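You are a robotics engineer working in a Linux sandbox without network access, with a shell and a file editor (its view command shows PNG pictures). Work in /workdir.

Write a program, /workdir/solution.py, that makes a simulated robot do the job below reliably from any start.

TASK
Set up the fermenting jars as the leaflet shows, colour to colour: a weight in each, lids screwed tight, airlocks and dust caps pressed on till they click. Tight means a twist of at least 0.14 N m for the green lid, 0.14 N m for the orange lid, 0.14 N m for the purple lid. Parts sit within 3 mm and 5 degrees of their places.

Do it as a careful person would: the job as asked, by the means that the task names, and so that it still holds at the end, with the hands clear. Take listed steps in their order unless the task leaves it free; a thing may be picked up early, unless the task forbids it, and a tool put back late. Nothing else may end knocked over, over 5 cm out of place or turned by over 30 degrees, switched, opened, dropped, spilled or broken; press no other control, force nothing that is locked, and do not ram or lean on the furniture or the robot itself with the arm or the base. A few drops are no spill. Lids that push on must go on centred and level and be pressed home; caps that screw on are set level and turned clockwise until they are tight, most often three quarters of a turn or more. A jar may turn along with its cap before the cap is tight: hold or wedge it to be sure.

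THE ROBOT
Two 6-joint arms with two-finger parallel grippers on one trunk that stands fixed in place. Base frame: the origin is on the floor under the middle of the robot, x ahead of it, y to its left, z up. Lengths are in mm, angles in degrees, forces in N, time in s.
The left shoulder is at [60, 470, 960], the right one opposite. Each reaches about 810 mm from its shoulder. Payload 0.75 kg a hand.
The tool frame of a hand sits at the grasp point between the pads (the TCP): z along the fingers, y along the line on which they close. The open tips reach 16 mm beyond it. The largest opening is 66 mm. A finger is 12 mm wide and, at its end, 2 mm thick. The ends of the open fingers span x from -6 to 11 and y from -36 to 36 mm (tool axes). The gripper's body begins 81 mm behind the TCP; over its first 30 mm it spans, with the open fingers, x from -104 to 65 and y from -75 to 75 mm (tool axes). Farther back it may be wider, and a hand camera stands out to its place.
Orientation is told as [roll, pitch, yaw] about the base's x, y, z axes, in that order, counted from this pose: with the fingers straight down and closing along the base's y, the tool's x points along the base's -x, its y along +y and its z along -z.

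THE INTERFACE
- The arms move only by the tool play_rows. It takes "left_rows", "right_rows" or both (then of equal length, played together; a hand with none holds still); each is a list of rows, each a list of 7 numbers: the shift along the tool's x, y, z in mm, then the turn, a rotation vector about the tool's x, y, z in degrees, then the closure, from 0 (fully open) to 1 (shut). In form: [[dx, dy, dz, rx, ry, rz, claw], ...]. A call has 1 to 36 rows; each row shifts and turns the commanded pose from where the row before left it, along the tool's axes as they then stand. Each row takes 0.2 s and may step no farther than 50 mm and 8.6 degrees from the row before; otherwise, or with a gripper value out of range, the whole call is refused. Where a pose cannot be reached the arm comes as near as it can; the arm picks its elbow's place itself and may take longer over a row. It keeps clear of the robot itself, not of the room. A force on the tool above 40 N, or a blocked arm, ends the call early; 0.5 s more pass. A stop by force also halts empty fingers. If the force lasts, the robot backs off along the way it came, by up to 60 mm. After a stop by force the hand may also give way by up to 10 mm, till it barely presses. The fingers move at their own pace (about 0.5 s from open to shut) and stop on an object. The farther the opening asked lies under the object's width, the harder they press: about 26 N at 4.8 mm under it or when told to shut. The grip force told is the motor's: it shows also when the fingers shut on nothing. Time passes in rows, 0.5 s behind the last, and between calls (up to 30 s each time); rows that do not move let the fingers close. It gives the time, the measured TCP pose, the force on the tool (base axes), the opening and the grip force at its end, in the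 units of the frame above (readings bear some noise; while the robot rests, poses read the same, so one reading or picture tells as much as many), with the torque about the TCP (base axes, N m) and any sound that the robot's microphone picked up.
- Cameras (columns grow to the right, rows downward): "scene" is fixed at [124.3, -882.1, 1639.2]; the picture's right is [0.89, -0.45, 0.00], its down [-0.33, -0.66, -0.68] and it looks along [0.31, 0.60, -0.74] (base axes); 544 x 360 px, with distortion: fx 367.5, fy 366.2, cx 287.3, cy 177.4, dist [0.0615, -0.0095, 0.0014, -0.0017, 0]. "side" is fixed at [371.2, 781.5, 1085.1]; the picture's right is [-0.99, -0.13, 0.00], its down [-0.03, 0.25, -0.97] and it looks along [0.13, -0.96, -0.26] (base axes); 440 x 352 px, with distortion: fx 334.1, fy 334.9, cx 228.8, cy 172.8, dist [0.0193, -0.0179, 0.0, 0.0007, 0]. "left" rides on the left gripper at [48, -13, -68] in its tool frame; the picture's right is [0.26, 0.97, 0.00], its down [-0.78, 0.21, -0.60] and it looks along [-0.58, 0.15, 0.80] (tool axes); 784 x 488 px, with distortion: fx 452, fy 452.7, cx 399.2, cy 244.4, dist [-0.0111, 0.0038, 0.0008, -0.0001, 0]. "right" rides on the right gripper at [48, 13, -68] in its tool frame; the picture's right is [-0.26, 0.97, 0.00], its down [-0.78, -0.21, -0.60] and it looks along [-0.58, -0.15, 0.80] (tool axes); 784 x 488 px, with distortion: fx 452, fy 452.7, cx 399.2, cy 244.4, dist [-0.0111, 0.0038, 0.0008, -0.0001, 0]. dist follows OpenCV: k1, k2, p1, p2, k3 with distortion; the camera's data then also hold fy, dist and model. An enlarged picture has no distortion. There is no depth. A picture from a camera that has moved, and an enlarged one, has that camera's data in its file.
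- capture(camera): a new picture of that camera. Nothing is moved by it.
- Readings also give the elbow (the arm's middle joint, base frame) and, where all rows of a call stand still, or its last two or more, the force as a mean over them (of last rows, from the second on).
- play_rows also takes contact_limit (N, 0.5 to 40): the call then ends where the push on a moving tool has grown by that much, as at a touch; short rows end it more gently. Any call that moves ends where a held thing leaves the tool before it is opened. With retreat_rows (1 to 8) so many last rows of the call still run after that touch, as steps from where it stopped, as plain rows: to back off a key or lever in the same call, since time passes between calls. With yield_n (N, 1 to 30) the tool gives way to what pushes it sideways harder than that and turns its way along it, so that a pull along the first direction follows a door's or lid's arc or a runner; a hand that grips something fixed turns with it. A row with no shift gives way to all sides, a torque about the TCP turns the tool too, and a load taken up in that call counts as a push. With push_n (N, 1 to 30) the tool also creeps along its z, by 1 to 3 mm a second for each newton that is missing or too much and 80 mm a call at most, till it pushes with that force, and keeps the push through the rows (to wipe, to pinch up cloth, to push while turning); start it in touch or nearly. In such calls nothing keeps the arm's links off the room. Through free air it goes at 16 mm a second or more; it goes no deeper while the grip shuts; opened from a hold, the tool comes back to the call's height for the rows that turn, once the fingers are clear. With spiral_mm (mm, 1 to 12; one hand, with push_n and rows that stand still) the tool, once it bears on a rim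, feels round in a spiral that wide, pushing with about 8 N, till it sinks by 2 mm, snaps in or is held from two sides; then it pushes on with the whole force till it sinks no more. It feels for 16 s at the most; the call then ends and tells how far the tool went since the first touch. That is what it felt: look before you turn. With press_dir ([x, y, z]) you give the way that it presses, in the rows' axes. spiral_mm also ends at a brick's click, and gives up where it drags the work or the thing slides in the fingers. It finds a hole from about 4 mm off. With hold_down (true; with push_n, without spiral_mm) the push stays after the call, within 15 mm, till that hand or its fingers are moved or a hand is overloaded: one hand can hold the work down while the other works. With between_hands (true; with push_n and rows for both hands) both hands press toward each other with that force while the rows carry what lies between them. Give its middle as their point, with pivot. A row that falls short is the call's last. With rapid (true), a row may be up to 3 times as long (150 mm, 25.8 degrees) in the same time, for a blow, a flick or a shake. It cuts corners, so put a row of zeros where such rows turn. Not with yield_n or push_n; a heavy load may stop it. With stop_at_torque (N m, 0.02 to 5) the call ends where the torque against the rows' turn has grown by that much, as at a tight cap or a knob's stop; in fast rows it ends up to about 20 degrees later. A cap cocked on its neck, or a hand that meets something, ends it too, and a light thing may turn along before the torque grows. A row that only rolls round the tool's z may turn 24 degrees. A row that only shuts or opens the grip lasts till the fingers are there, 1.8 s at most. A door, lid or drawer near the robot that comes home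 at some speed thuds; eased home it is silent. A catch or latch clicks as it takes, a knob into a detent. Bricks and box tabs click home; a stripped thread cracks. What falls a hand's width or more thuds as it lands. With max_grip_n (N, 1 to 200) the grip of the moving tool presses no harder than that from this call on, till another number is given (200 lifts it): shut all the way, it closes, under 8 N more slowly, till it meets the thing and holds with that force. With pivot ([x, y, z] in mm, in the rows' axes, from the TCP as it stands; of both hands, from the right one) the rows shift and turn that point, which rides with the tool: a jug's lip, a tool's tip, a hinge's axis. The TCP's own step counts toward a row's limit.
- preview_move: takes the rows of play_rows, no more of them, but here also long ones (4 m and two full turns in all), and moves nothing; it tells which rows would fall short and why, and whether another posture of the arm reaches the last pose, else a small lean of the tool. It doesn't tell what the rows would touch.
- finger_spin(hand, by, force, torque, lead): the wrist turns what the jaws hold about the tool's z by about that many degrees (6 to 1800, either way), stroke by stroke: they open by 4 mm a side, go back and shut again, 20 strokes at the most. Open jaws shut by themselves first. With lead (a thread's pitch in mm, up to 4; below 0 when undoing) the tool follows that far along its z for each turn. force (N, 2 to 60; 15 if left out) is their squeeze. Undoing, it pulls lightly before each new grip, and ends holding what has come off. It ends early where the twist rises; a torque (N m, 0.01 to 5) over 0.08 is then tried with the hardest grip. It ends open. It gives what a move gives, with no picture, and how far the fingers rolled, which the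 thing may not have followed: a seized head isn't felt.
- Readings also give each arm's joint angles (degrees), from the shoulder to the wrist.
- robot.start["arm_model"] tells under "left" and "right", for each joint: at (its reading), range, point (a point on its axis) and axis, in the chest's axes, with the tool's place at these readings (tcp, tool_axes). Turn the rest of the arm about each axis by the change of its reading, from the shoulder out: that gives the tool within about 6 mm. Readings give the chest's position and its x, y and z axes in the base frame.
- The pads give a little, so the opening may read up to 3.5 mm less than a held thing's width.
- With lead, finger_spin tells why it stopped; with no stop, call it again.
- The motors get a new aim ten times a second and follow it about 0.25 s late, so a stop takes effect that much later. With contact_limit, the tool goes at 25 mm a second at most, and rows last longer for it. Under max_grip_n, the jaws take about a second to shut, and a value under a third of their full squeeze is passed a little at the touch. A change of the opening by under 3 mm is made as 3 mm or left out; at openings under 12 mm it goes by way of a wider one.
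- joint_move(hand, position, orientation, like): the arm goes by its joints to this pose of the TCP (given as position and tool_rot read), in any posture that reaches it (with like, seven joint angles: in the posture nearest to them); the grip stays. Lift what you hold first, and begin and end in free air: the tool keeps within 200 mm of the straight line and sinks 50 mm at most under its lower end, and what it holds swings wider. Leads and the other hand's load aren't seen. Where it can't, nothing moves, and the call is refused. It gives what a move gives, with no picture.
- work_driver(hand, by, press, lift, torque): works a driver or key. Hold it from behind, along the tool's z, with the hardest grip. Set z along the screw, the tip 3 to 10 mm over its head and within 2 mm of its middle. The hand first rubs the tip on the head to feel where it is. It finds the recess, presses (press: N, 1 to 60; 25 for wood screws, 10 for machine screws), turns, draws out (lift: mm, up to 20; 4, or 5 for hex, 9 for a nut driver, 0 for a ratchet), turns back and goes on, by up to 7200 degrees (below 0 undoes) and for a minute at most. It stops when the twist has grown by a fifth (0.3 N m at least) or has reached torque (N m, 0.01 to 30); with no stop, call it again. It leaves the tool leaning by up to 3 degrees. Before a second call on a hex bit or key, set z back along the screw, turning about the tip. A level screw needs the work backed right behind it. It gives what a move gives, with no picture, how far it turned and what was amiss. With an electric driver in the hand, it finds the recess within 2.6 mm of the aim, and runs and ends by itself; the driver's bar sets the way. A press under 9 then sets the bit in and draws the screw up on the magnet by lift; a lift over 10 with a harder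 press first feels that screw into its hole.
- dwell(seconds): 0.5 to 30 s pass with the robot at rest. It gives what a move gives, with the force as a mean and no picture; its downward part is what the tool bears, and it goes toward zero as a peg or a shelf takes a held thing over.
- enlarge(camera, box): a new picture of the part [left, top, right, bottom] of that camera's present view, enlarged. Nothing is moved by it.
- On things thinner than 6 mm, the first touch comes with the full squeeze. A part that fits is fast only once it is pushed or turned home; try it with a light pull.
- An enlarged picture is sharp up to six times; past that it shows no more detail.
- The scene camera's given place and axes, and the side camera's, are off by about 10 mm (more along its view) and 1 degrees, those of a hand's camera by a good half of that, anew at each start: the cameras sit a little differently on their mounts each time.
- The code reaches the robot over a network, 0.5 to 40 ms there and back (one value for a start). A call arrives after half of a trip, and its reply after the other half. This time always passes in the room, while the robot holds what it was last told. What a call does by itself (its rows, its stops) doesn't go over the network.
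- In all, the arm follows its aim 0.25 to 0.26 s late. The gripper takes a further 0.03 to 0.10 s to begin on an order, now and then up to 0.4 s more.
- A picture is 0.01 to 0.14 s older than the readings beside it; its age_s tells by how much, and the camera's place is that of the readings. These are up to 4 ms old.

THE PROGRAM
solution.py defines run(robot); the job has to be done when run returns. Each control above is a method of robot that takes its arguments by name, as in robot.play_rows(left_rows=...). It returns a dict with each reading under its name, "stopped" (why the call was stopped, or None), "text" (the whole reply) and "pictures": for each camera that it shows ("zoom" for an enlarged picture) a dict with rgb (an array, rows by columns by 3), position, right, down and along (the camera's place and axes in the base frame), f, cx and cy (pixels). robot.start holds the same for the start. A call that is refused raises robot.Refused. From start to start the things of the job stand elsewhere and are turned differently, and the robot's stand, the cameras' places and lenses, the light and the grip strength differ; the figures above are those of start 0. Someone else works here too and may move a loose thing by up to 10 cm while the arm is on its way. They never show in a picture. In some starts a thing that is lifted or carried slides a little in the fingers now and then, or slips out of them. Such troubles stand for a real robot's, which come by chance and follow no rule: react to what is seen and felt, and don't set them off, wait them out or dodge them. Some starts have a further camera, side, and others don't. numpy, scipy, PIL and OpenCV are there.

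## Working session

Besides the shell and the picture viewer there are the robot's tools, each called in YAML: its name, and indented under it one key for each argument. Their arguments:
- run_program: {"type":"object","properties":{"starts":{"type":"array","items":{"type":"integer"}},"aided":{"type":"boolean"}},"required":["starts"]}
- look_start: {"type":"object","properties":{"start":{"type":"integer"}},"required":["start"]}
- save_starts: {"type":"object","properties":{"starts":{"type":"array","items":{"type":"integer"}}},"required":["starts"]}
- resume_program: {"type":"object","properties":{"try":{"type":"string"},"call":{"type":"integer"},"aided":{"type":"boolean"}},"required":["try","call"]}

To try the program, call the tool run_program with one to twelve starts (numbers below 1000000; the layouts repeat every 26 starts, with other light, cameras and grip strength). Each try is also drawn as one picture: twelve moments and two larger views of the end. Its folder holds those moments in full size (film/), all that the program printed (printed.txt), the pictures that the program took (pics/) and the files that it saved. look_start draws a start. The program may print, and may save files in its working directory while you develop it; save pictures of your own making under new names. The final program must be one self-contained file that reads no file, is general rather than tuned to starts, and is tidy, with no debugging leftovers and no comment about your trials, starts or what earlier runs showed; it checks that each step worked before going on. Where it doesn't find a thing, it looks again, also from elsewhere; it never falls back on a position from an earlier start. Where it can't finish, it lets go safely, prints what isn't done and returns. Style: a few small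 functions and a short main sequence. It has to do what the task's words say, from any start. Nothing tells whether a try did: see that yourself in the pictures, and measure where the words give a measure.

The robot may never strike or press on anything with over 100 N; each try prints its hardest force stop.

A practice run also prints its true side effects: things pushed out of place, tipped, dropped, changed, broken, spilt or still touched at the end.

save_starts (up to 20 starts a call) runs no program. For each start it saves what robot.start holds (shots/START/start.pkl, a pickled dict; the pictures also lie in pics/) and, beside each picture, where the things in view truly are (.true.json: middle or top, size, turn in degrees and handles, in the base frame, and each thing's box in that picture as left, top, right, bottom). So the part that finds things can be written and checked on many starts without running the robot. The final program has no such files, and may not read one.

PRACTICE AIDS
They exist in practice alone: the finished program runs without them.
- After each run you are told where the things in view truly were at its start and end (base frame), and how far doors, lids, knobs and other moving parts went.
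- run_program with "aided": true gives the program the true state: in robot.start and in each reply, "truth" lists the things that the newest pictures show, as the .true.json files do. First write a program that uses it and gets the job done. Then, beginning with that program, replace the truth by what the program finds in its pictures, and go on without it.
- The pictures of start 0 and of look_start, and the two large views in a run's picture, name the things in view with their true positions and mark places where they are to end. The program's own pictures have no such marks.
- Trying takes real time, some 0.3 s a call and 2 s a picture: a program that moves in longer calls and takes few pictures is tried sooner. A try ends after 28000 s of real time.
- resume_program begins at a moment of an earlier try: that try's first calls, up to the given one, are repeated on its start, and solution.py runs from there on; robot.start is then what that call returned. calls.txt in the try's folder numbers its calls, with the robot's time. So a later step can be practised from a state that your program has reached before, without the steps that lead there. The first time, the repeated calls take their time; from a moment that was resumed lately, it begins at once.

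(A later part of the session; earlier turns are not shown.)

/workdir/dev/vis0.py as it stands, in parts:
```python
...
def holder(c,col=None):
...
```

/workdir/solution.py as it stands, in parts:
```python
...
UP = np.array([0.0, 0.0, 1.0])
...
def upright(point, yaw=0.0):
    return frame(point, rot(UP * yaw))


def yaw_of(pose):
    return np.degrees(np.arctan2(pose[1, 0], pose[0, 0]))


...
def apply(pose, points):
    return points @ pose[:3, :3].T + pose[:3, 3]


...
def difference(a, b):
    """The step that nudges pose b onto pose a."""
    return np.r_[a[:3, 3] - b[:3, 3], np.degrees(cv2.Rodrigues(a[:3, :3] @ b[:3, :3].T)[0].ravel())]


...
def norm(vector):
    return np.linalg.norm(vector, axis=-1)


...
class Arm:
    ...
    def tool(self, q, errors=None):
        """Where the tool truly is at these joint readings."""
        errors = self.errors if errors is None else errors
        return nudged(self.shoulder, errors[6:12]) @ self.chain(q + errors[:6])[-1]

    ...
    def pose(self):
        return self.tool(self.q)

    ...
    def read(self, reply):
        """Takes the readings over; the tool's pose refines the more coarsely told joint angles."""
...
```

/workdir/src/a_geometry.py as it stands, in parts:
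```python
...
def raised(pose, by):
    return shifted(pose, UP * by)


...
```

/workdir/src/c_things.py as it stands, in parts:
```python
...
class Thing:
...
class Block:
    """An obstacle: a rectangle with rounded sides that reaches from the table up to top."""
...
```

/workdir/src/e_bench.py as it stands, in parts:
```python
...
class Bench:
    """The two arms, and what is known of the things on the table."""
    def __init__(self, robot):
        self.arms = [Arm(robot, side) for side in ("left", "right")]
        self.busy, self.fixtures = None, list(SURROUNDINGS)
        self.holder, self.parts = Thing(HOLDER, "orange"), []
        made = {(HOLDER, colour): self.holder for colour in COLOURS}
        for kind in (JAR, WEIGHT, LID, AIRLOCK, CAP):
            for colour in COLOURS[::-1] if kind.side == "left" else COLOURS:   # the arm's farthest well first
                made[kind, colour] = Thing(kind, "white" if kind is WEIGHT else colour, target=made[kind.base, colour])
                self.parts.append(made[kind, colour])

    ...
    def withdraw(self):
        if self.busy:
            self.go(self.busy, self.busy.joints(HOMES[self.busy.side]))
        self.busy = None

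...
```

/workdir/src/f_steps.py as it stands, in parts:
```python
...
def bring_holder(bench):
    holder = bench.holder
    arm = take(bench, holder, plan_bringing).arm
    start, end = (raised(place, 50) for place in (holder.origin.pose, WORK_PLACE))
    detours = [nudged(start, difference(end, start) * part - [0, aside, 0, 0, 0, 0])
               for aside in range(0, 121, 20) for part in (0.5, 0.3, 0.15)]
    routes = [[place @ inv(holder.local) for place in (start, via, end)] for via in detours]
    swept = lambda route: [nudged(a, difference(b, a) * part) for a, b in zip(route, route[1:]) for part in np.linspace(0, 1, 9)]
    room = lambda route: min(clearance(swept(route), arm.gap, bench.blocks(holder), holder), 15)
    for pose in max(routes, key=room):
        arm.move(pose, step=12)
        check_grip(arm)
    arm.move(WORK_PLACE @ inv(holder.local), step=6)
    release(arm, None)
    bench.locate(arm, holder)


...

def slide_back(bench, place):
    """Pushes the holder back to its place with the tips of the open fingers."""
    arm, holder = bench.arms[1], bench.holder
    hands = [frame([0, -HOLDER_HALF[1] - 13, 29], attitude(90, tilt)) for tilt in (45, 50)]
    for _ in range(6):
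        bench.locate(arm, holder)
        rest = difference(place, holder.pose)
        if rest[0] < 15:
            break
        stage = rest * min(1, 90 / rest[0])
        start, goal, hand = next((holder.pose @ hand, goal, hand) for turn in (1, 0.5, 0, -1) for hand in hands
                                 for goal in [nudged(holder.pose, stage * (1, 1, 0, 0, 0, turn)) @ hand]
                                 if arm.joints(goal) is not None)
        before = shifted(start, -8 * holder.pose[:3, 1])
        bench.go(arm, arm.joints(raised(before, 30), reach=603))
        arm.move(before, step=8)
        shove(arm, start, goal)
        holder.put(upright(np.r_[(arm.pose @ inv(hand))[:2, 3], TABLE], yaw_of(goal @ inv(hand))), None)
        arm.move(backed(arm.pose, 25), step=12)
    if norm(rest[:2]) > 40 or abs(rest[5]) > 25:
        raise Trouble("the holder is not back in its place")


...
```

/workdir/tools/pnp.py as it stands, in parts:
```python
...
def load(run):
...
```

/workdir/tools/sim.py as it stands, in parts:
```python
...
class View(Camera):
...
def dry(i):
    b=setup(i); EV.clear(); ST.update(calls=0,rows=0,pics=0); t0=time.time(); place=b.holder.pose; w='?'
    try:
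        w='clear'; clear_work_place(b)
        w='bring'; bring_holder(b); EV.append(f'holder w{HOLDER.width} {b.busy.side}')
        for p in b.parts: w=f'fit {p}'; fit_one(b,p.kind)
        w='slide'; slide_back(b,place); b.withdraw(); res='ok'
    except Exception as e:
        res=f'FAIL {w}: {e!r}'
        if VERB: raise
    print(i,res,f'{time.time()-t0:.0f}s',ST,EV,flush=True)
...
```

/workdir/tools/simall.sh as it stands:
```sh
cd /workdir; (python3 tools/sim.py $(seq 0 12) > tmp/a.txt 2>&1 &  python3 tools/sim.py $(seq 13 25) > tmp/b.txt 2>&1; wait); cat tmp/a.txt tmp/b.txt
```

```bash
cd /workdir && cat > src/g_main.py <<'EOF'


def run(robot):
    bench = Bench(robot)
    try:
        attempt(bench, Bench.survey)
        attempt(bench, clear_work_place)
        attempt(bench, bring_holder)
        for part in bench.parts:
            attempt(bench, fit_one, part.kind)
        attempt(bench, slide_back)
    except Trouble:
        print("Not done:", ", ".join([str(part) for part in bench.parts if not part.done] + ["holder back in its place"]))
    bench.withdraw()
EOF
python3 - <<'EOF'
p='src/f_steps.py'; s=open(p).read()
s=s.replace("def slide_back(bench, place):","def slide_back(bench):").replace("rest = difference(place, holder.pose)","rest = difference(bench.holder_place, holder.pose)")
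s=s.replace('''    start, end = (raised(place, 50)''','''    if bench.holder_place is None:
        bench.holder_place = holder.origin.pose
    start, end = (raised(place, 50)''')
open(p,'w').write(s)
p='src/e_bench.py'; s=open(p).read()
s=s.replace('''        self.holder, self.parts = Thing(HOLDER, "orange"), []''','''        self.holder, self.holder_place, self.parts = Thing(HOLDER, "orange"), None, []''')
open(p,'w').write(s)
p='tools/sim.py'; s=open(p).read()
s=s.replace("slide_back(b,place)","slide_back(b)")
open(p,'w').write(s)
EOF
cat > src/rec.py <<'EOF'

# ---- development recorder (not part of the final program)
import pickle as _pk, os as _os, time as _time, traceback as _tb
np.set_printoptions(precision=1, suppress=True, linewidth=220)
T0 = _time.time()
def say(*a):
    with open('log.txt', 'a') as f: print(*a, file=f)
class Recorder:
    def __init__(s, robot, n=0):
        s.robot, s.start, s.Refused, s.n, s.truth, s.time = robot, robot.start, robot.Refused, n, {}, 0
        _os.makedirs('rec', exist_ok=True); s.keep('start', {}, robot.start)
    def keep(s, name, k, r):
        s.last = r; s.time = r.get('time', s.time); pics = {c: {a: b for a, b in p.items() if a != 'rgb'} for c, p in (r.get('pictures') or {}).items()}
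        if name in ('capture', 'start'):
            for c, p in (r.get('pictures') or {}).items(): pics[c]['png'] = cv2.imencode('.png', p['rgb'], [16, 1])[1]
        else: pics = {}
        _pk.dump(dict(name=name, args=k, reply={**r, 'pictures': pics}, state=state(B[0]) if B and name == 'capture' else None), open(f'rec/{s.n:04d}.pkl', 'wb')); s.n += 1
    def __getattr__(s, name):
        def call(**k):
            r = getattr(s.robot, name)(**k); s.keep(name, k, r); return r
        return call
MOVES = []; B = []; G = [np.eye(4)]
def state(b):
    al = [b.holder] + b.parts + b.arms; ix = lambda o: None if o is None else next(i for i, a in enumerate(al) if a is o)
    return dict(things=[(t.local, ix(t.on), t.done) for t in al[:16]], busy=ix(b.busy), place=b.holder_place, fix=[(f.pose, f.half, f.radius, f.top) for f in b.fixtures], G=G[0],
                arms=[dict({k: v for k, v in vars(a).items() if k not in ('robot', 'held', 'optics')}, held=ix(a.held)) for a in b.arms])
def restore(b, d):
    al = [b.holder] + b.parts + b.arms; ob = lambda i: None if i is None else al[i]
    for t, (l, on, done) in zip(al, d['things']): t.local, t.on, t.done = l, ob(on), done
    for a, v in zip(b.arms, d['arms']): vars(a).update(v); a.held = ob(v['held'])
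    b.busy, b.holder_place, b.fixtures, G[0] = ob(d['busy']), d['place'], [Block(*f) for f in d['fix']], d['G']
def true_of(thing, r):
    food = {'green': 'cabbage', 'orange': 'carrot', 'purple': 'beetroot'}
    name = {HOLDER: 'jar holder', WEIGHT: 'pickle weight', JAR: f'{food.get(thing.colour)} jar'}.get(thing.kind, str(thing))
    c = [t for t in r.get('truth') or [] if t['name'] == name]
    if not c: return None
    t = min(c, key=lambda t: norm(np.array(t['centre']) - thing.at)); return np.array(t['centre'], float), t
def vs_truth(thing, r):
    t = true_of(thing, r)
    if t is None: return ''
    return f"ERR{apply(G[0] @ thing.pose, UP * thing.kind.height / 2) - t[0]} tilt{t[1]['tilt']}" + (f" yaw{yaw_of(G[0] @ thing.pose) - t[1]['yaw']:.1f}" if thing.kind is HOLDER else '')
def _logged(method):
    inner = getattr(Arm, method)
    def outer(s, *a, **k):
        q0, n0 = s.q, s.robot.n
        try: return inner(s, *a, **k)
        finally:
          if s.robot.n > n0:
            r = s.robot.last; e = ''
            if method == 'follow':
                F = (a[1:2] or [k.get('force', (0, 0, 0))])[0]
                e = f'e{difference(s.pose, s.tool(a[0][-1]))} n{len(a[0])}' + (f' f{np.array(F)}' if np.any(F) else '')
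                MOVES.append(dict(n=s.robot.n - 1, side=s.side, q0=q0, path=np.array(a[0]), q=s.q, cmd=s.command, load=s.load, force=F, held=s.held is not None))
            extra = [l for l in r['text'].split('\n') if not l.startswith(('left_', 'right_', 'time', 'chest', 'left joints', 'right joints'))]
            say(f"  #{s.robot.n - 1} {s.robot.time:.0f}s {s.side[0]} {method} p{s.pose[:3, 3]}", e, f"F{np.round(r[s.side + '_contact_force']).astype(int)} Mz{s.twist} g{s.gap}", r['stopped'] or '', extra or '')
    setattr(Arm, method, outer)
for _m in ('follow', 'jump', 'grip'): _logged(_m)
LASTFIT = [None]; _fit = View.fit
def _f(s, *a, **k): LASTFIT[0] = _fit(s, *a, **k); return LASTFIT[0]
View.fit = _f
_measure = Bench.measure
def _m2(b, view, thing, *a, **k):
    at = thing.at; ok = _measure(b, view, thing, *a, **k); rb = view.arm.robot
    say(f" #{rb.n - 1} SEE {thing} q{LASTFIT[0].quality:.2f} at{thing.at} d{thing.at - at}", vs_truth(thing, rb.last), '' if ok else 'NOT SEEN'); return ok
Bench.measure = _m2
_mh = measure_held
def measure_held(arm):
    t = arm.held; p = t.pose; _mh(arm); rb = arm.robot
    say(f" #{rb.n - 1} HELD {t} q{LASTFIT[0].quality:.2f} d{difference(LASTFIT[0].pose, p)}", vs_truth(t, rb.last), '| target', vs_truth(t.target, rb.last) if t.target else '')
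_find = find
def find(thing, views, others):
    ok = _find(thing, views, others); say(f" FIND {thing} in {len(views)}:", thing.at if ok else 'no'); return ok
_cal = calibrate
TRUE = {}; _vi = View.__init__
def _vi2(s, arm, rgb=None):
    _vi(s, arm, rgb); s.reply = arm.robot.last
View.__init__ = _vi2
def calibrate(arms, things, views):
    t0 = _time.time(); _cal(arms, things, views); say(f'calibrated in {_time.time() - t0:.0f}s', [a.errors for a in arms])
    r = dict(truth=[t for v in views for t in v.reply.get('truth') or []]); K = [t for t in things if t.local is not None and true_of(t, r)]
    if K:
        P = np.array([t.at[:2] @ (1, 1j) for t in K]); Q = np.array([true_of(t, r)[0][:2] @ (1, 1j) for t in K]); ok = abs(P - Q) < 20; P, Q = P[ok], Q[ok]
        z = np.vdot(P - P.mean(), Q - Q.mean()); z /= abs(z); t = Q.mean() - z * P.mean(); G[0] = upright([t.real, t.imag, 0], np.angle(z, deg=True))
        say('gauge', G[0][:2, 3], round(yaw_of(G[0]), 2), [f"{t.colour[0]}{t.kind.name[0]}:{norm((apply(G[0], t.at) - true_of(t, r)[0])[:2]):.1f}" for t in K])
_attempt = attempt; _print = print
def print(*a): say('!!', *a); _print(*a)
def attempt(bench, step, *a):
    rb = bench.arms[0].robot
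    say(f"== {step.__name__} {a[0].name if a else ''} call {rb.n - 1} t{rb.time:.0f} real{_time.time() - T0:.0f}")
    _pk.dump(state(bench), open(f'rec/state{rb.n - 1:04d}.pkl', 'wb')); _pk.dump(MOVES, open('moves.pkl', 'wb'))
    return _attempt(bench, step, *a)
_init = Bench.__init__
def _init2(b, robot): _init(b, robot); B[:] = [b]
Bench.__init__ = _init2
_run = run
def run(robot):
    try:
        if RESUME is None: return _run(Recorder(robot))
        folder, n = RESUME; start = _pk.load(open(f'/workdir/runs/{folder}/rec/0000.pkl', 'rb'))['reply'] if _os.path.exists(f'/workdir/runs/{folder}/rec/0000.pkl') else None
        for p in start['pictures'].values(): p['rgb'] = cv2.imdecode(p.pop('png'), 1)
        rb = Recorder(robot, n); rb.start = start; bench = Bench(rb); restore(bench, _pk.load(open(f'/workdir/runs/{folder}/rec/state{n:04d}.pkl', 'rb')))
        if bench.holder_place is None:
            attempt(bench, clear_work_place); attempt(bench, bring_holder)
        for part in [p for p in bench.parts if not p.done][:STEPS]: attempt(bench, fit_one, part.kind)
        if all(p.done for p in bench.parts): attempt(bench, slide_back)
        bench.withdraw()
    except Exception:
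        say(_tb.format_exc()); raise
    finally:
        say(f'end real{_time.time() - T0:.0f} cpu{_time.process_time():.0f}'); _pk.dump(MOVES, open('moves.pkl', 'wb'))
EOF
cat > mk.sh <<'EOF'
#!/bin/bash
# ./mk.sh final | dev [folder call [steps]]
cd /workdir; cat src/[a-g]_*.py > solution.py
if [ "$1" != final ]; then
  if [ -n "$2" ]; then echo "RESUME, STEPS = ('$2', $3), ${4:-99}" >> solution.py; else echo "RESUME = None" >> solution.py; fi
  cat src/rec.py >> solution.py
fi
python3 -m py_compile solution.py && wc -l solution.py
EOF
./mk.sh dev
```

```text
1365 solution.py
```

run_program:
  starts: [12]
  aided: true

```text
start 12: the program crashed; ended at 0 s after 0 calls; force stops 0; side effects: none; picture: runs/019_start12/film.png
truly, at the start (base frame, mm): jar holder middle [587.0, -74.0, 755.0], turned -89.0 degrees; cabbage jar middle [548.0, 317.0, 795.0], turned -97.0 degrees; pickle weight middle [474.0, 34.0, 753.0], turned -112.0 degrees; carrot jar middle [684.0, 148.0, 795.0], turned -73.0 degrees; pickle weight middle [467.0, -37.0, 753.0], turned -90.0 degrees; beetroot jar middle [563.0, 155.0, 795.0], turned -99.0 degrees; pickle weight middle [496.0, -106.0, 753.0], turned -105.0 degrees; green lid middle [484.0, -400.0, 754.0], turned -87.0 degrees; green airlock middle [739.0, -333.0, 782.0], turned -98.0 degrees; green dust cap middle [382.0, 179.0, 749.0], turned -117.0 degrees; orange lid middle [630.0, -310.0, 754.0], turned -71.0 degrees; orange airlock middle [730.0, -397.0, 782.0], turned -98.0 degrees; orange dust cap middle [489.0, 163.0, 749.0], turned -86.0 degrees; purple lid middle [523.0, -281.0, 754.0], turned -62.0 degrees; purple airlock middle [748.0, -268.0, 782.0], turned -98.0 degrees; purple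 dust cap middle [458.0, 222.0, 749.0], turned -76.0 degrees
truly, at the end (base frame, mm): jar holder middle [587.0, -74.0, 755.0], turned -89.0 degrees; cabbage jar middle [548.0, 317.0, 795.0], turned -97.0 degrees; pickle weight middle [474.0, 34.0, 753.0], turned -112.0 degrees; carrot jar middle [684.0, 148.0, 795.0], turned -73.0 degrees; pickle weight middle [467.0, -37.0, 753.0], turned -90.0 degrees; beetroot jar middle [563.0, 155.0, 795.0], turned -99.0 degrees; pickle weight middle [496.0, -106.0, 753.0], turned -105.0 degrees; green lid middle [484.0, -400.0, 754.0], turned -87.0 degrees; green airlock middle [739.0, -333.0, 782.0], turned -98.0 degrees; green dust cap middle [382.0, 179.0, 749.0], turned -117.0 degrees; orange lid middle [630.0, -310.0, 754.0], turned -71.0 degrees; orange airlock middle [730.0, -397.0, 782.0], turned -98.0 degrees; orange dust cap middle [489.0, 163.0, 749.0], turned -86.0 degrees; purple lid middle [523.0, -281.0, 754.0], turned -62.0 degrees; purple airlock middle [748.0, -268.0, 782.0], turned -98.0 degrees; purple dust cap middle [458.0, 222.0, 749.0], turned -76.0 degrees
Traceback (most recent call last):
  File "solution.py", line 1353, in run
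    if RESUME is None: return _run(Recorder(robot))
                              ~~~~^^^^^^^^^^^^^^^^^
  File "solution.py", line 1246, in run
    attempt(bench, Bench.survey)
    ~~~~~~~^^^^^^^^^^^^^^^^^^^^^
  File "solution.py", line 1344, in attempt
    say(f"== {step.__name__} {a[0].name if a else ''} call {rb.n - 1} t{rb.time:.0f} real{_time.time() - T0:.0f}")
    ~~~^^^^^^^^^^^^^^^^^^^^^^^^^^^^^^^^^^^^^^^^^^^^^^^^^^^^^^^^^^^^^^^^^^^^^^^^^^^^^^^^^^^^^^^^^^^^^^^^^^^^^^^^^^^
  File "solution.py", line 1262, in say
    with open('log.txt', 'a') as f: print(*a, file=f)
                                    ~~~~~^^^^^^^^^^^^
TypeError: print() got an unexpected keyword argument 'file'

During handling of the above exception, another exception occurred:

Traceback (most recent call last):
  File "solution.py", line 1363, in run
    say(_tb.format_exc()); raise
    ~~~^^^^^^^^^^^^^^^^^^
  File "solution.py", line 1262, in say
    with open('log.txt', 'a') as f: print(*a, file=f)
                                    ~~~~~^^^^^^^^^^^^
TypeError: print() got an unexpected keyword argument 'file'

During handling of the above exception, another exception occurred:

Traceback (most recent call last):
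  File "solution.py", line 1365, in run
    say(f'end real{_time.time() - T0:.0f} cpu{_time.process_time():.0f}'); _pk.dump(MOVES, open('moves.pkl', 'wb'))
    ~~~^^^^^^^^^^^^^^^^^^^^^^^^^^^^^^^^^^^^^^^^^^^^^^^^^^^^^^^^^^^^^^^^^^
  File "solution.py", line 1262, in say
    with open('log.txt', 'a') as f: print(*a, file=f)
                                    ~~~~~^^^^^^^^^^^^
TypeError: print() got an unexpected keyword argument 'file'
```

```bash
cd /workdir && sed -i "s/as f: print(\*a, file=f)/as f: f.write(' '.join(map(str, a)) + '\\\\n')/" src/rec.py && grep -n "f.write" src/rec.py && ./mk.sh dev
```

```text
7:    with open('log.txt', 'a') as f: f.write(' '.join(map(str, a)) + '\n')
1365 solution.py
```

run_program:
  starts: [12]
  aided: true

```text
start 12: the program ran to its end; ended at 352 s after 169 calls; force stops 0; side effects: none; picture: runs/020_start12/film.png
truly, at the start (base frame, mm): jar holder middle [587.0, -74.0, 755.0], turned -89.0 degrees; cabbage jar middle [548.0, 317.0, 795.0], turned -97.0 degrees; pickle weight middle [474.0, 34.0, 753.0], turned -112.0 degrees; carrot jar middle [684.0, 148.0, 795.0], turned -73.0 degrees; pickle weight middle [467.0, -37.0, 753.0], turned -90.0 degrees; beetroot jar middle [563.0, 155.0, 795.0], turned -99.0 degrees; pickle weight middle [496.0, -106.0, 753.0], turned -105.0 degrees; green lid middle [484.0, -400.0, 754.0], turned -87.0 degrees; green airlock middle [739.0, -333.0, 782.0], turned -98.0 degrees; green dust cap middle [382.0, 179.0, 749.0], turned -117.0 degrees; orange lid middle [630.0, -310.0, 754.0], turned -71.0 degrees; orange airlock middle [730.0, -397.0, 782.0], turned -98.0 degrees; orange dust cap middle [489.0, 163.0, 749.0], turned -86.0 degrees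; purple lid middle [523.0, -281.0, 754.0], turned -62.0 degrees; purple airlock middle [748.0, -268.0, 782.0], turned -98.0 degrees; purple dust cap middle [458.0, 222.0, 749.0], turned -76.0 degrees
truly, at the end (base frame, mm): jar holder middle [369.0, -68.0, 755.0], turned -89.0 degrees; cabbage jar middle [548.0, 317.0, 795.0], turned -97.0 degrees; pickle weight middle [306.0, 112.0, 753.0], turned -105.0 degrees; carrot jar middle [369.0, -68.0, 801.0], turned -105.0 degrees; pickle weight middle [467.0, -37.0, 753.0], turned -90.0 degrees; beetroot jar middle [370.0, -163.0, 801.0], turned -100.0 degrees; pickle weight middle [496.0, -106.0, 753.0], turned -105.0 degrees; green lid middle [484.0, -400.0, 754.0], turned -87.0 degrees; green airlock middle [739.0, -333.0, 782.0], turned -98.0 degrees; green dust cap middle [382.0, 179.0, 749.0], turned -117.0 degrees; orange lid middle [630.0, -310.0, 754.0], turned -71.0 degrees; orange airlock middle [730.0, -397.0, 782.0], turned -98.0 degrees; orange dust cap middle [489.0, 163.0, 749.0], turned -86.0 degrees; purple lid middle [523.0, -281.0, 754.0], turned -62.0 degrees; purple airlock middle [748.0, -268.0, 782.0], turned -98.0 degrees; purple dust cap middle [458.0, 222.0, 749.0], turned -76.0 degrees
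bring_holder: the holder isn't in the fingers
fit_one: the orange jar isn't seated
fit_one: the orange jar can't be seen in its place
fit_one: the orange jar can't be seen in its place
fit_one: the orange jar isn't seated
Not done: orange jar, green jar, weight for the green jar, weight for the orange jar, weight for the purple jar, green lid, orange lid, purple lid, green airlock, orange airlock, purple airlock, purple dust cap, orange dust cap, green dust cap, holder back in its place
```

```bash
cd /workdir; cut -c1-230 runs/020_start12/log.txt | tail -n +21
```

```text
 FIND holder in 16: [582.8 -72.3 739.9]
 FIND orange jar in 16: [678.1 150.3 739.2]
 FIND green airlock in 16: [ 735.1 -330.6  746.5]
 FIND orange airlock in 16: [ 726.5 -394.8  746.1]
 FIND purple airlock in 16: [ 744.  -266.3  746.2]
 FIND weight for the green jar in 16: [ 491.2 -101.3  739.8]
 FIND weight for the orange jar in 16: [464.7 -30.8 740.2]
 FIND weight for the purple jar in 16: [470.1  38.5 740. ]
calibrated in 23s [array([-0.2,  1. ,  0.2,  0. ,  1.6, -0.8,  0. ,  0.7,  0.3, -0.5, -0.7,  0. ,  0.6,  0.1,  0.2,  0.1,  0.2,  0. ]), array([ 0.2, -0.2,  0.8, -0.1, -0.1,  0.8, -0.1, -0.5,  1.4, -0.1, -0.1,  0. ,  0.4, -0.1,  0.
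gauge [4.6 0.8] -0.23 ['oh:0.1', 'pj:0.1', 'oj:0.6', 'gj:0.6', 'gl:0.1', 'ol:0.4', 'pl:0.8', 'ga:0.2', 'oa:0.3', 'pa:0.5', 'pd:0.7', 'od:0.4', 'gd:0.5', 'ww:1.1', 'ww:0.7', 'ww:0.3']
== clear_work_place  call 35 t71 real134
  #36 98s l follow p[ 299.6  330.4 1020. ] e[-0.4  0.4  0.  -0.  -0.1 -0. ] n14 F[ 4 -4  1] Mz0.07 g66.0  
  #37 104s r follow p[451.5   0.4 817.9] e[ 1.5  0.2  1.6 -0.1 -0.2 -0. ] n22 F[-6 -8  2] Mz0.01 g66.0  
 #38 SEE weight for the purple jar q0.47 at[469.4  35.2 740. ] d[0. 0. 0.] ERR[ 0.2  0.2 -0. ] tilt0 NOT SEEN
 FIND weight for the purple jar in 1: no
  #39 107s r follow p[457.2  18.3 826.3] e[ 0.8 -0.8  2.1  0.  -0.3 -0.2] n9 F[-10 -13   1] Mz0.08 g66.0  
 #40 SEE weight for the purple jar q0.67 at[469.4  35.2 740. ] d[0. 0. 0.] ERR[ 0.2  0.2 -0. ] tilt0 NOT SEEN
 FIND weight for the purple jar in 1: no
  #41 111s r follow p[444.1   4.1 814.9] e[-0.1 -0.  -1.4 -0.3  0.2  0.1] n9 F[ 8 10 -4] Mz-0.01 g66.0  
 #42 SEE weight for the purple jar q0.44 at[469.4  35.2 740. ] d[0. 0. 0.] ERR[ 0.2  0.2 -0. ] tilt0 NOT SEEN
 FIND weight for the purple jar in 1: no
  #43 116s r follow p[ 330.7 -450.9 1001.3] e[ 0.7 -0.9  1.3  0.  -0.3 -0.1] n21 F[6 2 1] Mz-0.09 g66.0  
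  #44 119s l follow p[362.1 146.6 966.6] e[-1.5 -0.9 -1.2  0.1  0.   0.1] n8 F[-5  5 -1] Mz0.06 g66.0  
 FIND weight for the purple jar in 1: [470.4  35.  740.3]
  #46 121s r grip p[ 329.7 -451.1 1001.4]  F[6 1 2] Mz-0.07 g22.8  
  #47 124s l follow p[ 297.   328.1 1019.6] e[-3.  -1.9 -0.4 -0.1 -0.3 -0.1] n8 F[ 5 -4  2] Mz-0.09 g66.0  
  #48 130s r follow p[468.8  33.9 800.8] e[ 1.   3.3  7.8  0.6 -0.3 -0.3] n24 F[-2 -2  3] Mz-0.03 g22.8  
  #49 131s r follow p[467.1  31.6 796.2] e[-0.7  1.   3.2  0.2 -0.4  0.2] n1 F[-1  0  1] Mz0.07 g22.8  
  #50 133s r follow p[466.9  31.5 771.1] e[-0.9  0.9  3.1 -0.2 -0.1  0.3] n5 F[-9 -9  3] Mz-0.03 g22.8  
  #51 134s r grip p[468.   33.1 771.7]  F[-2 -1  2] Mz-0.03 g13.5  
  #52 136s r follow p[467.2  31.7 807.2] e[-0.6  1.1 -0.7  0.  -0.   0.1] n7 F[ 6  7 -6] Mz0.02 g13.5  
  #53 140s r follow p[297.9 105.1 787. ] e[-0.2 -0.3  4.3 -0.  -0.4  0.1] n10 F[-1 -3  2] Mz0.05 g13.5  
 #54 HELD weight for the purple jar q0.56 d[-0.3 -0.5  2.6 -0.7  0.4 -0. ] ERR[-0.9 -0.8 -0.5] tilt0 | target ERR[-0.1 -0.   0. ] tilt0
  #55 141s r follow p[298.8 107.8 781.4] e[ 0.   0.4  4.9  0.2 -0.1  0.1] n2 F[-3 -8  3] Mz0.09 g13.5  
  #56 143s r follow p[299.1 107.1 774. ] e[ 0.3 -0.3  2.5 -0.1 -0.1  0.1] n4 F[ -4 -10   2] Mz-0.02 g13.5  
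  #57 144s r follow p[298.8 108.4 773.6] e[ 0.   1.   2.1  0.3 -0.  -0.1] n1 f[-0. -0. -2.] F[0 2 2] Mz-0.08 g13.5  
  #58 145s r follow p[299.2 109.1 774.1] e[ 0.4  0.7  0.5  0.3 -0.1  0. ] n1 F[ 2  6 -1] Mz-0.04 g13.5  
  #59 147s r grip p[300.  109.2 774.4]  F[ 2  3 -1] Mz0.04 g23.6  
  #60 148s r follow p[299.7 108.6 803.5] e[-0.3 -0.6 -2.9 -0.3 -0.   0.1] n3 F[ 2  4 -5] Mz0.02 g23.6  
  #61 150s r grip p[300.1 109.4 805.3]  F[ 4  7 -4] Mz0.03 g65.8  
== bring_holder  call 61 t150 real236
  #62 155s r follow p[ 583.8 -119.   837.9] e[ 0.1 -0.7  2.4 -0.2 -0.4 -0.2] n19 F[-13  -6   2] Mz-0.15 g65.8  
 #63 SEE holder q1.00 at[582.8 -73.  740. ] d[ 0.1 -0.4  0.1] ERR[ 0.1 -0.5  0. ] tilt0 yaw-0.1 
  #64 157s r grip p[ 582.6 -117.9  838.7]  F[-14  -6   1] Mz-0.12 g33.9  
  #65 158s r follow p[545.2 -73.  812.5] e[ 1.6  6.5 16.3  0.5 -1.3  0.3] n3 F[2 0 2] Mz0.01 g33.9  
  #66 160s r follow p[545.9 -78.7 799.4] e[ 2.3  0.7  3.2  0.3 -0.5  0. ] n1 F[2 2 2] Mz-0.03 g33.9  
  #67 161s r follow p[545.2 -79.2 799.2] e[ 1.6  0.2  3.   0.2 -0.2 -0. ] n1 F[-3 -4  2] Mz0.01 g33.9  
  #68 162s r follow p[545.1 -79.2 799.1] e[ 1.5  0.3  2.9  0.2 -0.2 -0.1] n1 F[-5 -3  1] Mz0.0 g33.9  
  #69 163s r follow p[545.  -79.2 799. ] e[ 1.4  0.2  2.8  0.2 -0.1 -0. ] n1 F[-4 -3  2] Mz-0.03 g33.9  
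  #70 165s r follow p[545.1 -79.9 773.8] e[ 1.5 -0.4  2.6 -0.  -0.3 -0.1] n5 F[-6 -4  3] Mz-0.02 g33.9  
  #71 166s r grip p[545.  -79.3 774.3]  F[-5 -3  3] Mz-0.01 g0.0  
!! bring_holder: the holder isn't in the fingers
  #72 168s r grip p[545.6 -79.3 774.7]  F[ 4  1 -1] Mz0.06 g34.0  
  #73 170s r follow p[544.9 -80.1 832.6] e[-0.6 -0.9 -2.  -0.3  0.2 -0.3] n5 F[ 0 -1 -5] Mz0.0 g34.0  
  #74 171s r jump p[545.3 -80.5 832.5]  F[-3  0 -1] Mz-0.04 g34.0  
  #75 172s r grip p[545.2 -80.  832.9]  F[-1  0 -1] Mz-0.04 g66.0  
  #76 174s r follow p[ 585.9 -122.9  837.2] e[ 2.2 -4.1  1.6  0.1 -0.  -0.5] n2 F[-15  -6   2] Mz-0.14 g66.0  
 #77 SEE holder q0.15 at[582.8 -73.  740. ] d[0. 0. 0.] ERR[-61.9  14.5   0. ] tilt0 yaw-0.1 NOT SEEN
 FIND holder in 1: [643.6 -88.6 740.3]
  #78 182s r follow p[596.7 -91.3 830.2] e[-1.2 -1.7 -5.8 -0.2  0.2 -0.1] n23 F[13 11 -3] Mz0.04 g66.0  
 #79 SEE holder q0.92 at[643.7 -87.7 740.5] d[0.1 0.9 0.2] ERR[-1.  -0.4  0.5] tilt0 yaw0.6 
  #80 184s r grip p[595.8 -92.2 829.9]  F[ 4  3 -3] Mz0.11 g51.0  
  #81 186s r follow p[ 644.2 -137.1  797.9] e[ 4.6 -1.7  1.2  0.3 -0.5  0. ] n3 F[5 2 1] Mz0.02 g51.0  
  #82 187s r follow p[ 640.9 -135.9  796.7] e[ 1.3 -0.6 -0.  -0.1  0.1 -0.1] n1 F[ 7  4 -1] Mz0.12 g51.0  
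  #83 189s r follow p[ 640.2 -136.8  771.5] e[ 0.7 -1.4 -0.2 -0.1 -0.1 -0.2] n5 F[-2 -2  2] Mz0.01 g51.0  
  #84 190s r grip p[ 639.7 -136.1  771.6]  F[-11  -8   3] Mz0.19 g32.7  
  #85 193s r follow p[ 639.7 -135.7  808.8] e[ 0.1 -0.4 -2.9 -0.3  0.2  0.1] n8 F[  9   6 -10] Mz-0.12 g32.7  
  #86 194s r follow p[ 639.1 -135.9  818.1] e[-0.6  0.2 -3.5 -0.2  0.3  0.3] n2 F[ 6  5 -9] Mz0.01 g32.7  
  #87 199s r follow p[ 502.8 -131.9  821.5] e[ 1.8  0.3  0.1 -0.2 -0.1  0.4] n16 F[10  8 -9] Mz-0.03 g32.7  
  #88 203s r follow p[ 363.7 -127.7  822. ] e[ 1.4  0.6  0.9  0.  -0.   0.1] n16 F[ 5  7 -8] Mz0.1 g32.7  
  #89 206s r follow p[ 364.7 -126.6  775.9] e[ 2.3  1.6  4.8  0.4 -0.4  0.1] n12 F[-1 -1  0] Mz-0.05 g32.7  
  #90 207s r follow p[ 364.6 -126.7  775.8] e[-0.1 -0.1 -0.1 -0.   0.  -0. ] n1 F[ 1  3 -3] Mz-0.04 g32.7  
  #91 208s r grip p[ 363.6 -127.3  775.4]  F[-1 -2 -2] Mz-0.01 g50.7  
  #92 210s r follow p[ 363.9 -128.2  807.6] e[ 0.3 -0.9  0.2 -0.3  0.1 -0.3] n3 F[ 2  3 -4] Mz-0.02 g50.7  
  #93 212s r grip p[ 363.6 -128.3  807.4]  F[-1 -2  0] Mz-0.03 g65.7  
  #94 218s r follow p[ 333.  -125.4  893.6] e[-0.4 -1.1  0.  -0.3  0.2 -0.1] n19 F[-2  0 -5] Mz-0.08 g65.7  
 #95 SEE holder q1.00 at[369.9 -78.7 740.9] d[ 0.6  0.3 -3.5] ERR[-0.9 -0.3  0.9] tilt0 yaw-0.3 
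== fit_one jar call 95 t218 real328
  #96 223s r follow p[ 329.2 -450.5 1000.8] e[-0.8 -0.5  0.8 -0.1 -0.4  0.1] n19 F[7 0 1] Mz0.07 g65.7  
  #97 228s l follow p[345.7 -33.8 832.6] e[-1.9 -1.4  0.4  0.   0.  -0.4] n18 F[-4  5  3] Mz0.01 g66.0  
 #98 SEE holder q0.96 at[371.6 -76.7 739.6] d[ 1.7  2.  -1.3] ERR[ 0.9  1.6 -0.4] tilt0 yaw-0.1 
  #99 234s l follow p[507.  248.  882.4] e[-2.8  0.8 -4.1  0.4  0.6 -0. ] n20 F[ 4 -2 -4] Mz0.13 g66.0  
 #100 SEE purple jar q0.94 at[558.  155.2 739.4] d[ 0.3 -1.2 -0.6] ERR[ 0.2 -1.2 -0.6] tilt0 
  #101 237s l follow p[556.3 157.8 878.1] e[ 1.4 -3.1  3.  -0.2 -0.4  0.5] n9 F[-1  1  2] Mz-0.09 g66.0  
  #102 238s l follow p[553.6 159.1 874.5] e[-1.4 -1.8 -0.6  0.2 -0.2 -0.2] n1 F[1 0 1] Mz-0.03 g66.0  
  #103 239s l follow p[553.2 159.3 874.7] e[-1.8 -1.6 -0.3  0.2  0.  -0.2] n1 F[-6  2  0] Mz-0.01 g66.0  
  #104 240s l follow p[553.9 160.  874.8] e[-1.1 -0.9 -0.2  0.1  0.1 -0.1] n1 F[-3  2  0] Mz0.0 g66.0  
  #105 243s l follow p[554.6 159.4 826.9] e[-0.3 -1.5  1.8  0.  -0.1 -0.3] n9 F[ 2 -1  3] Mz-0.02 g66.0  
  #106 244s l grip p[555.  159.9 826.9]  F[-1  0  4] Mz0.06 g59.4  
  #107 247s l follow p[553.1 161.4 859.5] e[-1.9  0.5 -5.6  0.4  0.5 -0.1] n7 F[ 2 -1 -8] Mz-0.01 g59.4  
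  #108 252s l follow p[ 368.5 -169.   877.2] e[-0.5 -3.   7.  -0.5 -0.2 -0.2] n18 F[-2  7 -1] Mz-0.07 g59.4  
 #109 HELD purple jar q0.93 d[ 0.3  0.7 -0.  -0.4 -0.4  0. ] ERR[ 0.8  1.1 -1.2] tilt1 | target ERR[ 0.9  1.6 -0.4] tilt0 yaw-0.1
  #110 254s l follow p[ 369.3 -169.4  866. ] e[-0.5 -1.4  3.9 -0.2 -0.3 -0.1] n4 F[-8 17 -3] Mz-0.04 g59.4  
  #111 255s l follow p[ 367.6 -169.   861.8] e[-2.2 -1.  -0.3 -0.2  0.2 -0.1] n1 F[ 2 -6 -2] Mz0.05 g59.4  
  #112 256s l follow p[ 368.7 -168.5  863.1] e[-1.1 -0.5  1.  -0.1 -0.1 -0. ] n1 F[-5 10 -3] Mz-0.08 g59.4  
  #113 257s l follow p[ 369.3 -169.5  863.7] e[-0.5 -1.4  1.6 -0.4 -0.3 -0. ] n1 F[ 0  0 -2] Mz0.02 g59.4  
  #114 258s l follow p[ 369.3 -169.4  863.8] e[-0.5 -1.4  1.7 -0.4 -0.3 -0. ] n1 F[-8 14 -4] Mz0.04 g59.4  
  #115 261s l follow p[ 369.4 -168.6  835.2] e[-0.4 -0.6  2.1 -0.  -0.2  0.1] n11 F[-7 15  0] Mz-0.06 g59.4  
  #116 262s l follow p[ 369.  -168.1  832.9] e[-0.9 -0.1 -0.2  0.2 -0.2 -0. ] n1 f[-0. -0. -2.] F[ 1 -3  3] Mz-0.01 g59.4  
  #117 264s l follow p[ 369.  -168.4  832.7] e[ 0.  -0.3 -0.2 -0.2 -0.3 -0. ] n1 F[  7 -12   2] Mz-0.13 g59.4  
  #118 265s l grip p[ 368.1 -168.1  832.2]  F[ 2 -1 -2] Mz-0.01 g66.0  
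  #119 267s l follow p[ 368.  -168.6  883.7] e[-0.1 -0.5 -5.5  0.3  0.3 -0.1] n5 F[ 1 -2 -4] Mz0.01 g66.0  
  #120 270s l follow p[ 348.4 -128.6  882.5] e[-0.2 -2.3 12.7 -1.2 -0.7  0.1] n10 F[ 2 -3  2] Mz0.03 g66.0  
 #121 SEE purple jar q0.94 at[ 371.1 -171.8  745.5] d[ 0.8 -0.1  0.8] ERR[ 1.   0.6 -0.5] tilt0 
== fit_one jar call 121 t270 real408
  #122 274s l follow p[325.2   4.6 859.5] e[ 0.7 -1.2 -2.2 -0.2  0.2 -0.1] n11 F[ 3 -8 -3] Mz0.07 g66.0  
 #123 SEE holder q0.95 at[372.  -76.8 739.7] d[ 0.4 -0.1  0.1] ERR[ 0.3  1.5 -0.3] tilt0 yaw-0.1 
  #124 278s l follow p[595.9 194.3 895.4] e[ 2.1  0.6  1.1  0.1 -0.1  0.1] n14 F[-8  4  0] Mz-0.06 g66.0  
 #125 SEE orange jar q1.00 at[677.6 150.4 739.6] d[-0.7  0.3  0.4] ERR[-1.2  0.5 -0.4] tilt0 
  #126 282s l follow p[676.5 152.9 883.2] e[ 3.5 -0.4  7.4 -0.1 -1.   0.2] n13 F[2 0 3] Mz-0.04 g66.0  
  #127 283s l follow p[673.3 153.2 874.8] e[ 0.3  0.  -1.   0.1 -0.2  0. ] n1 F[ 8 -5  1] Mz0.07 g66.0  
  #128 286s l follow p[672.5 153.4 826.9] e[-0.4  0.2  1.1  0.  -0.3  0. ] n9 F[ 2 -1  3] Mz0.0 g66.0  
  #129 287s l grip p[672.4 153.3 826.9]  F[-6  3  4] Mz0.07 g58.9  
  #130 290s l follow p[673.8 153.1 859.6] e[ 0.8 -0.2 -6.2  0.3  0.   0. ] n7 F[ 6 -3 -8] Mz0.03 g58.9  
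  #131 294s l follow p[366.3 -75.5 879.9] e[-2.9 -3.7  9.1 -0.8 -0.2 -0.5] n16 F[ 2 -5 -2] Mz0.04 g58.9  
 #132 HELD orange jar q0.92 d[ 0.4 -0.4 -0.6 -0.3 -0.1 -0. ] ERR[-0.3  1.  -0.8] tilt1 | target ERR[ 0.3  1.5 -0.3] tilt0 yaw-0.1
  #133 296s l follow p[368.6 -73.2 865.1] e[-0.4 -1.5  2.6 -0.4 -0.2  0.1] n5 F[ 0  1 -1] Mz-0.09 g58.9  
  #134 297s l follow p[368.3 -71.9 863.9] e[-0.7 -0.2  1.4 -0.1  0.1  0.1] n1 F[-4  4 -3] Mz0.03 g58.9  
  #135 300s l follow p[374.  -78.5 855.5] e[ 5.  -6.8 22.  -2.2 -1.1  0.1] n11 F[-6  9 11] Mz0.07 g58.9  
  #136 302s l follow p[373.8 -78.9 855.2] e[ 4.8 -7.2 21.7 -2.1 -1.2  0.1] n1 f[-0. -0. -2.] F[-2  6 17] Mz-0.07 g58.9  
  #137 303s l follow p[367.5 -69.3 844.8] e[-3.5  2.4 -8.7  1.2  0.8  0. ] n1 f[-0. -0. -2.] F[-1 -1 -6] Mz0.05 g58.9  
  #138 304s l follow p[367.2 -69.  845.1] e[-0.3  0.2  0.2  0.2  0.2  0. ] n1 F[-4  7 -2] Mz0.02 g58.9  
  #139 305s l grip p[367.5 -69.6 845.4]  F[-1  1  0] Mz0.01 g66.0  
  #140 307s l follow p[367.2 -70.5 897.9] e[-0.3 -0.8 -4.4  0.3  0.1 -0.2] n5 F[ 1  0 -5] Mz-0.05 g66.0  
  #141 310s l follow p[348.4 -38.5 899.1] e[ 0.6 -3.5 11.6 -1.2 -0.6 -0.1] n6 F[ 0 -1  3] Mz0.1 g66.0  
 #142 SEE orange jar q0.45 at[369.  -72.9 757.4] d[0. 0. 0.] ERR[ 4.3 -5.6 11.4] tilt0 NOT SEEN
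  #143 313s l follow p[361.7 -59.3 902.9] e[ 3.  -4.4  5.2 -0.9 -0.2 -0.1] n11 F[ 2 -2  2] Mz-0.03 g66.0  
 #144 SEE orange jar q0.73 at[372.7 -79.1 758.7] d[ 3.8 -6.2  1.3] ERR[  8.  -11.8  12.7] tilt0 
!! fit_one: the orange jar isn't seated
  #145 315s l follow p[362.3 -60.4 966. ] e[ 0.5 -1.1  3.1 -0.5 -0.3  0.1] n5 F[-4  8 -3] Mz-0.12 g66.0  
  #146 316s l jump p[362.1 -60.  966.1]  F[-2  4 -2] Mz0.02 g66.0  
  #147 318s l follow p[363.2 -61.9 900.9] e[ 1.3 -2.4  2.3 -0.5 -0.2 -0.5] n3 F[ 0 -2  2] Mz0.03 g66.0  
 #148 SEE orange jar q0.60 at[372.7 -79.1 758.7] d[0. 0. 0.] ERR[  8.  -11.8  12.7] tilt0 NOT SEEN
  #149 320s l follow p[364.9 -63.5 904.7] e[ 2.4 -2.4  5.7 -1.2 -0.4 -0.2] n3 F[ 0 -1  4] Mz-0.1 g66.0  
 #150 SEE orange jar q0.67 at[372.7 -79.1 758.7] d[0. 0. 0.] ERR[  8.  -11.8  12.7] tilt0 NOT SEEN
  #151 324s l follow p[355.8 -45.6 903.1] e[ 2.8 -1.2 12.1 -1.  -0.7  0.1] n11 F[ 1 -2  3] Mz-0.05 g66.0  
 #152 SEE orange jar q0.58 at[372.7 -79.1 758.7] d[0. 0. 0.] ERR[  8.  -11.8  12.7] tilt0 NOT SEEN
!! fit_one: the orange jar can't be seen in its place
  #153 326s l follow p[356.  -46.5 959.7] e[ 0.2 -0.9 -3.3  0.1  0.1 -0.1] n5 F[ 0  0 -5] Mz0.02 g66.0  
  #154 326s l jump p[356.  -46.6 959.9]  F[ 0  0 -1] Mz0.05 g66.0  
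  #155 328s l follow p[352.9 -40.8 890.7] e[ 0.8  2.5  0.5 -0.1 -0.2  0.1] n3 F[ 1 -1  3] Mz-0.07 g66.0  
 #156 SEE orange jar q0.28 at[372.7 -79.1 758.7] d[0. 0. 0.] ERR[  8.  -11.8  12.7] tilt0 NOT SEEN
  #157 332s l follow p[365.6 -62.3 906.3] e[ 3.  -1.1  7.3 -1.  -0.8 -0.2] n11 F[ 2 -2  3] Mz-0.09 g66.0  
 #158 SEE orange jar q0.70 at[372.7 -79.1 758.7] d[0. 0. 0.] ERR[  8.  -11.8  12.7] tilt0 NOT SEEN
  #159 335s l follow p[353.9 -45.6 902.2] e[ 0.9 -1.3 11.2 -0.9 -0.2  0.2] n11 F[-1  0  3] Mz0.03 g66.0  
 #160 SEE orange jar q0.62 at[372.7 -79.1 758.7] d[0. 0. 0.] ERR[  8.  -11.8  12.7] tilt0 NOT SEEN
!! fit_one: the orange jar can't be seen in its place
  #161 338s l follow p[354.  -46.8 959.6] e[ 0.1 -1.2 -2.6 -0.   0.1 -0.1] n5 F[ 0  0 -4] Mz0.0 g66.0  
  #162 338s l jump p[354.  -46.9 959.8]  F[ 1 -1  0] Mz0.01 g66.0  
  #163 340s l follow p[350.9 -41.7 894.3] e[-1.8  1.6  3.9 -0.1  0.1  0. ] n3 F[-1 -1  3] Mz0.06 g66.0  
 #164 SEE orange jar q0.28 at[372.7 -79.1 758.7] d[0. 0. 0.] ERR[  8.  -11.8  12.7] tilt0 NOT SEEN
  #165 344s l follow p[365.7 -63.1 905.9] e[ 3.2 -2.   6.9 -0.7 -0.4  0.1] n11 F[ 1 -1  2] Mz-0.09 g66.0  
 #166 SEE orange jar q0.78 at[371.4 -76.8 752.2] d[-1.3  2.4 -6.5] ERR[ 6.7 -9.4  6.2] tilt0 
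!! fit_one: the orange jar isn't seated
  #167 346s l follow p[365.7 -62.9 967.1] e[ 0.   0.2  1.3 -0.3 -0.2 -0.1] n5 F[-9 14 -3] Mz0.03 g66.0  
  #168 347s l jump p[365.6 -62.7 968. ]  F[-2  4 -2] Mz0.06 g66.0  
!! Not done: orange jar, green jar, weight for the green jar, weight for the orange jar, weight for the purple jar, green lid, orange lid, purple lid, green airlock, orange airlock, purple airlock, purple dust cap, orange dust cap
  #169 352s l follow p[ 300.2  330.  1021.8] e[ 0.2  0.   1.8 -0.  -0.  -0.2] n22 F[ 4 -4  1] Mz-0.08 g66.0  
end real535 cpu36
```

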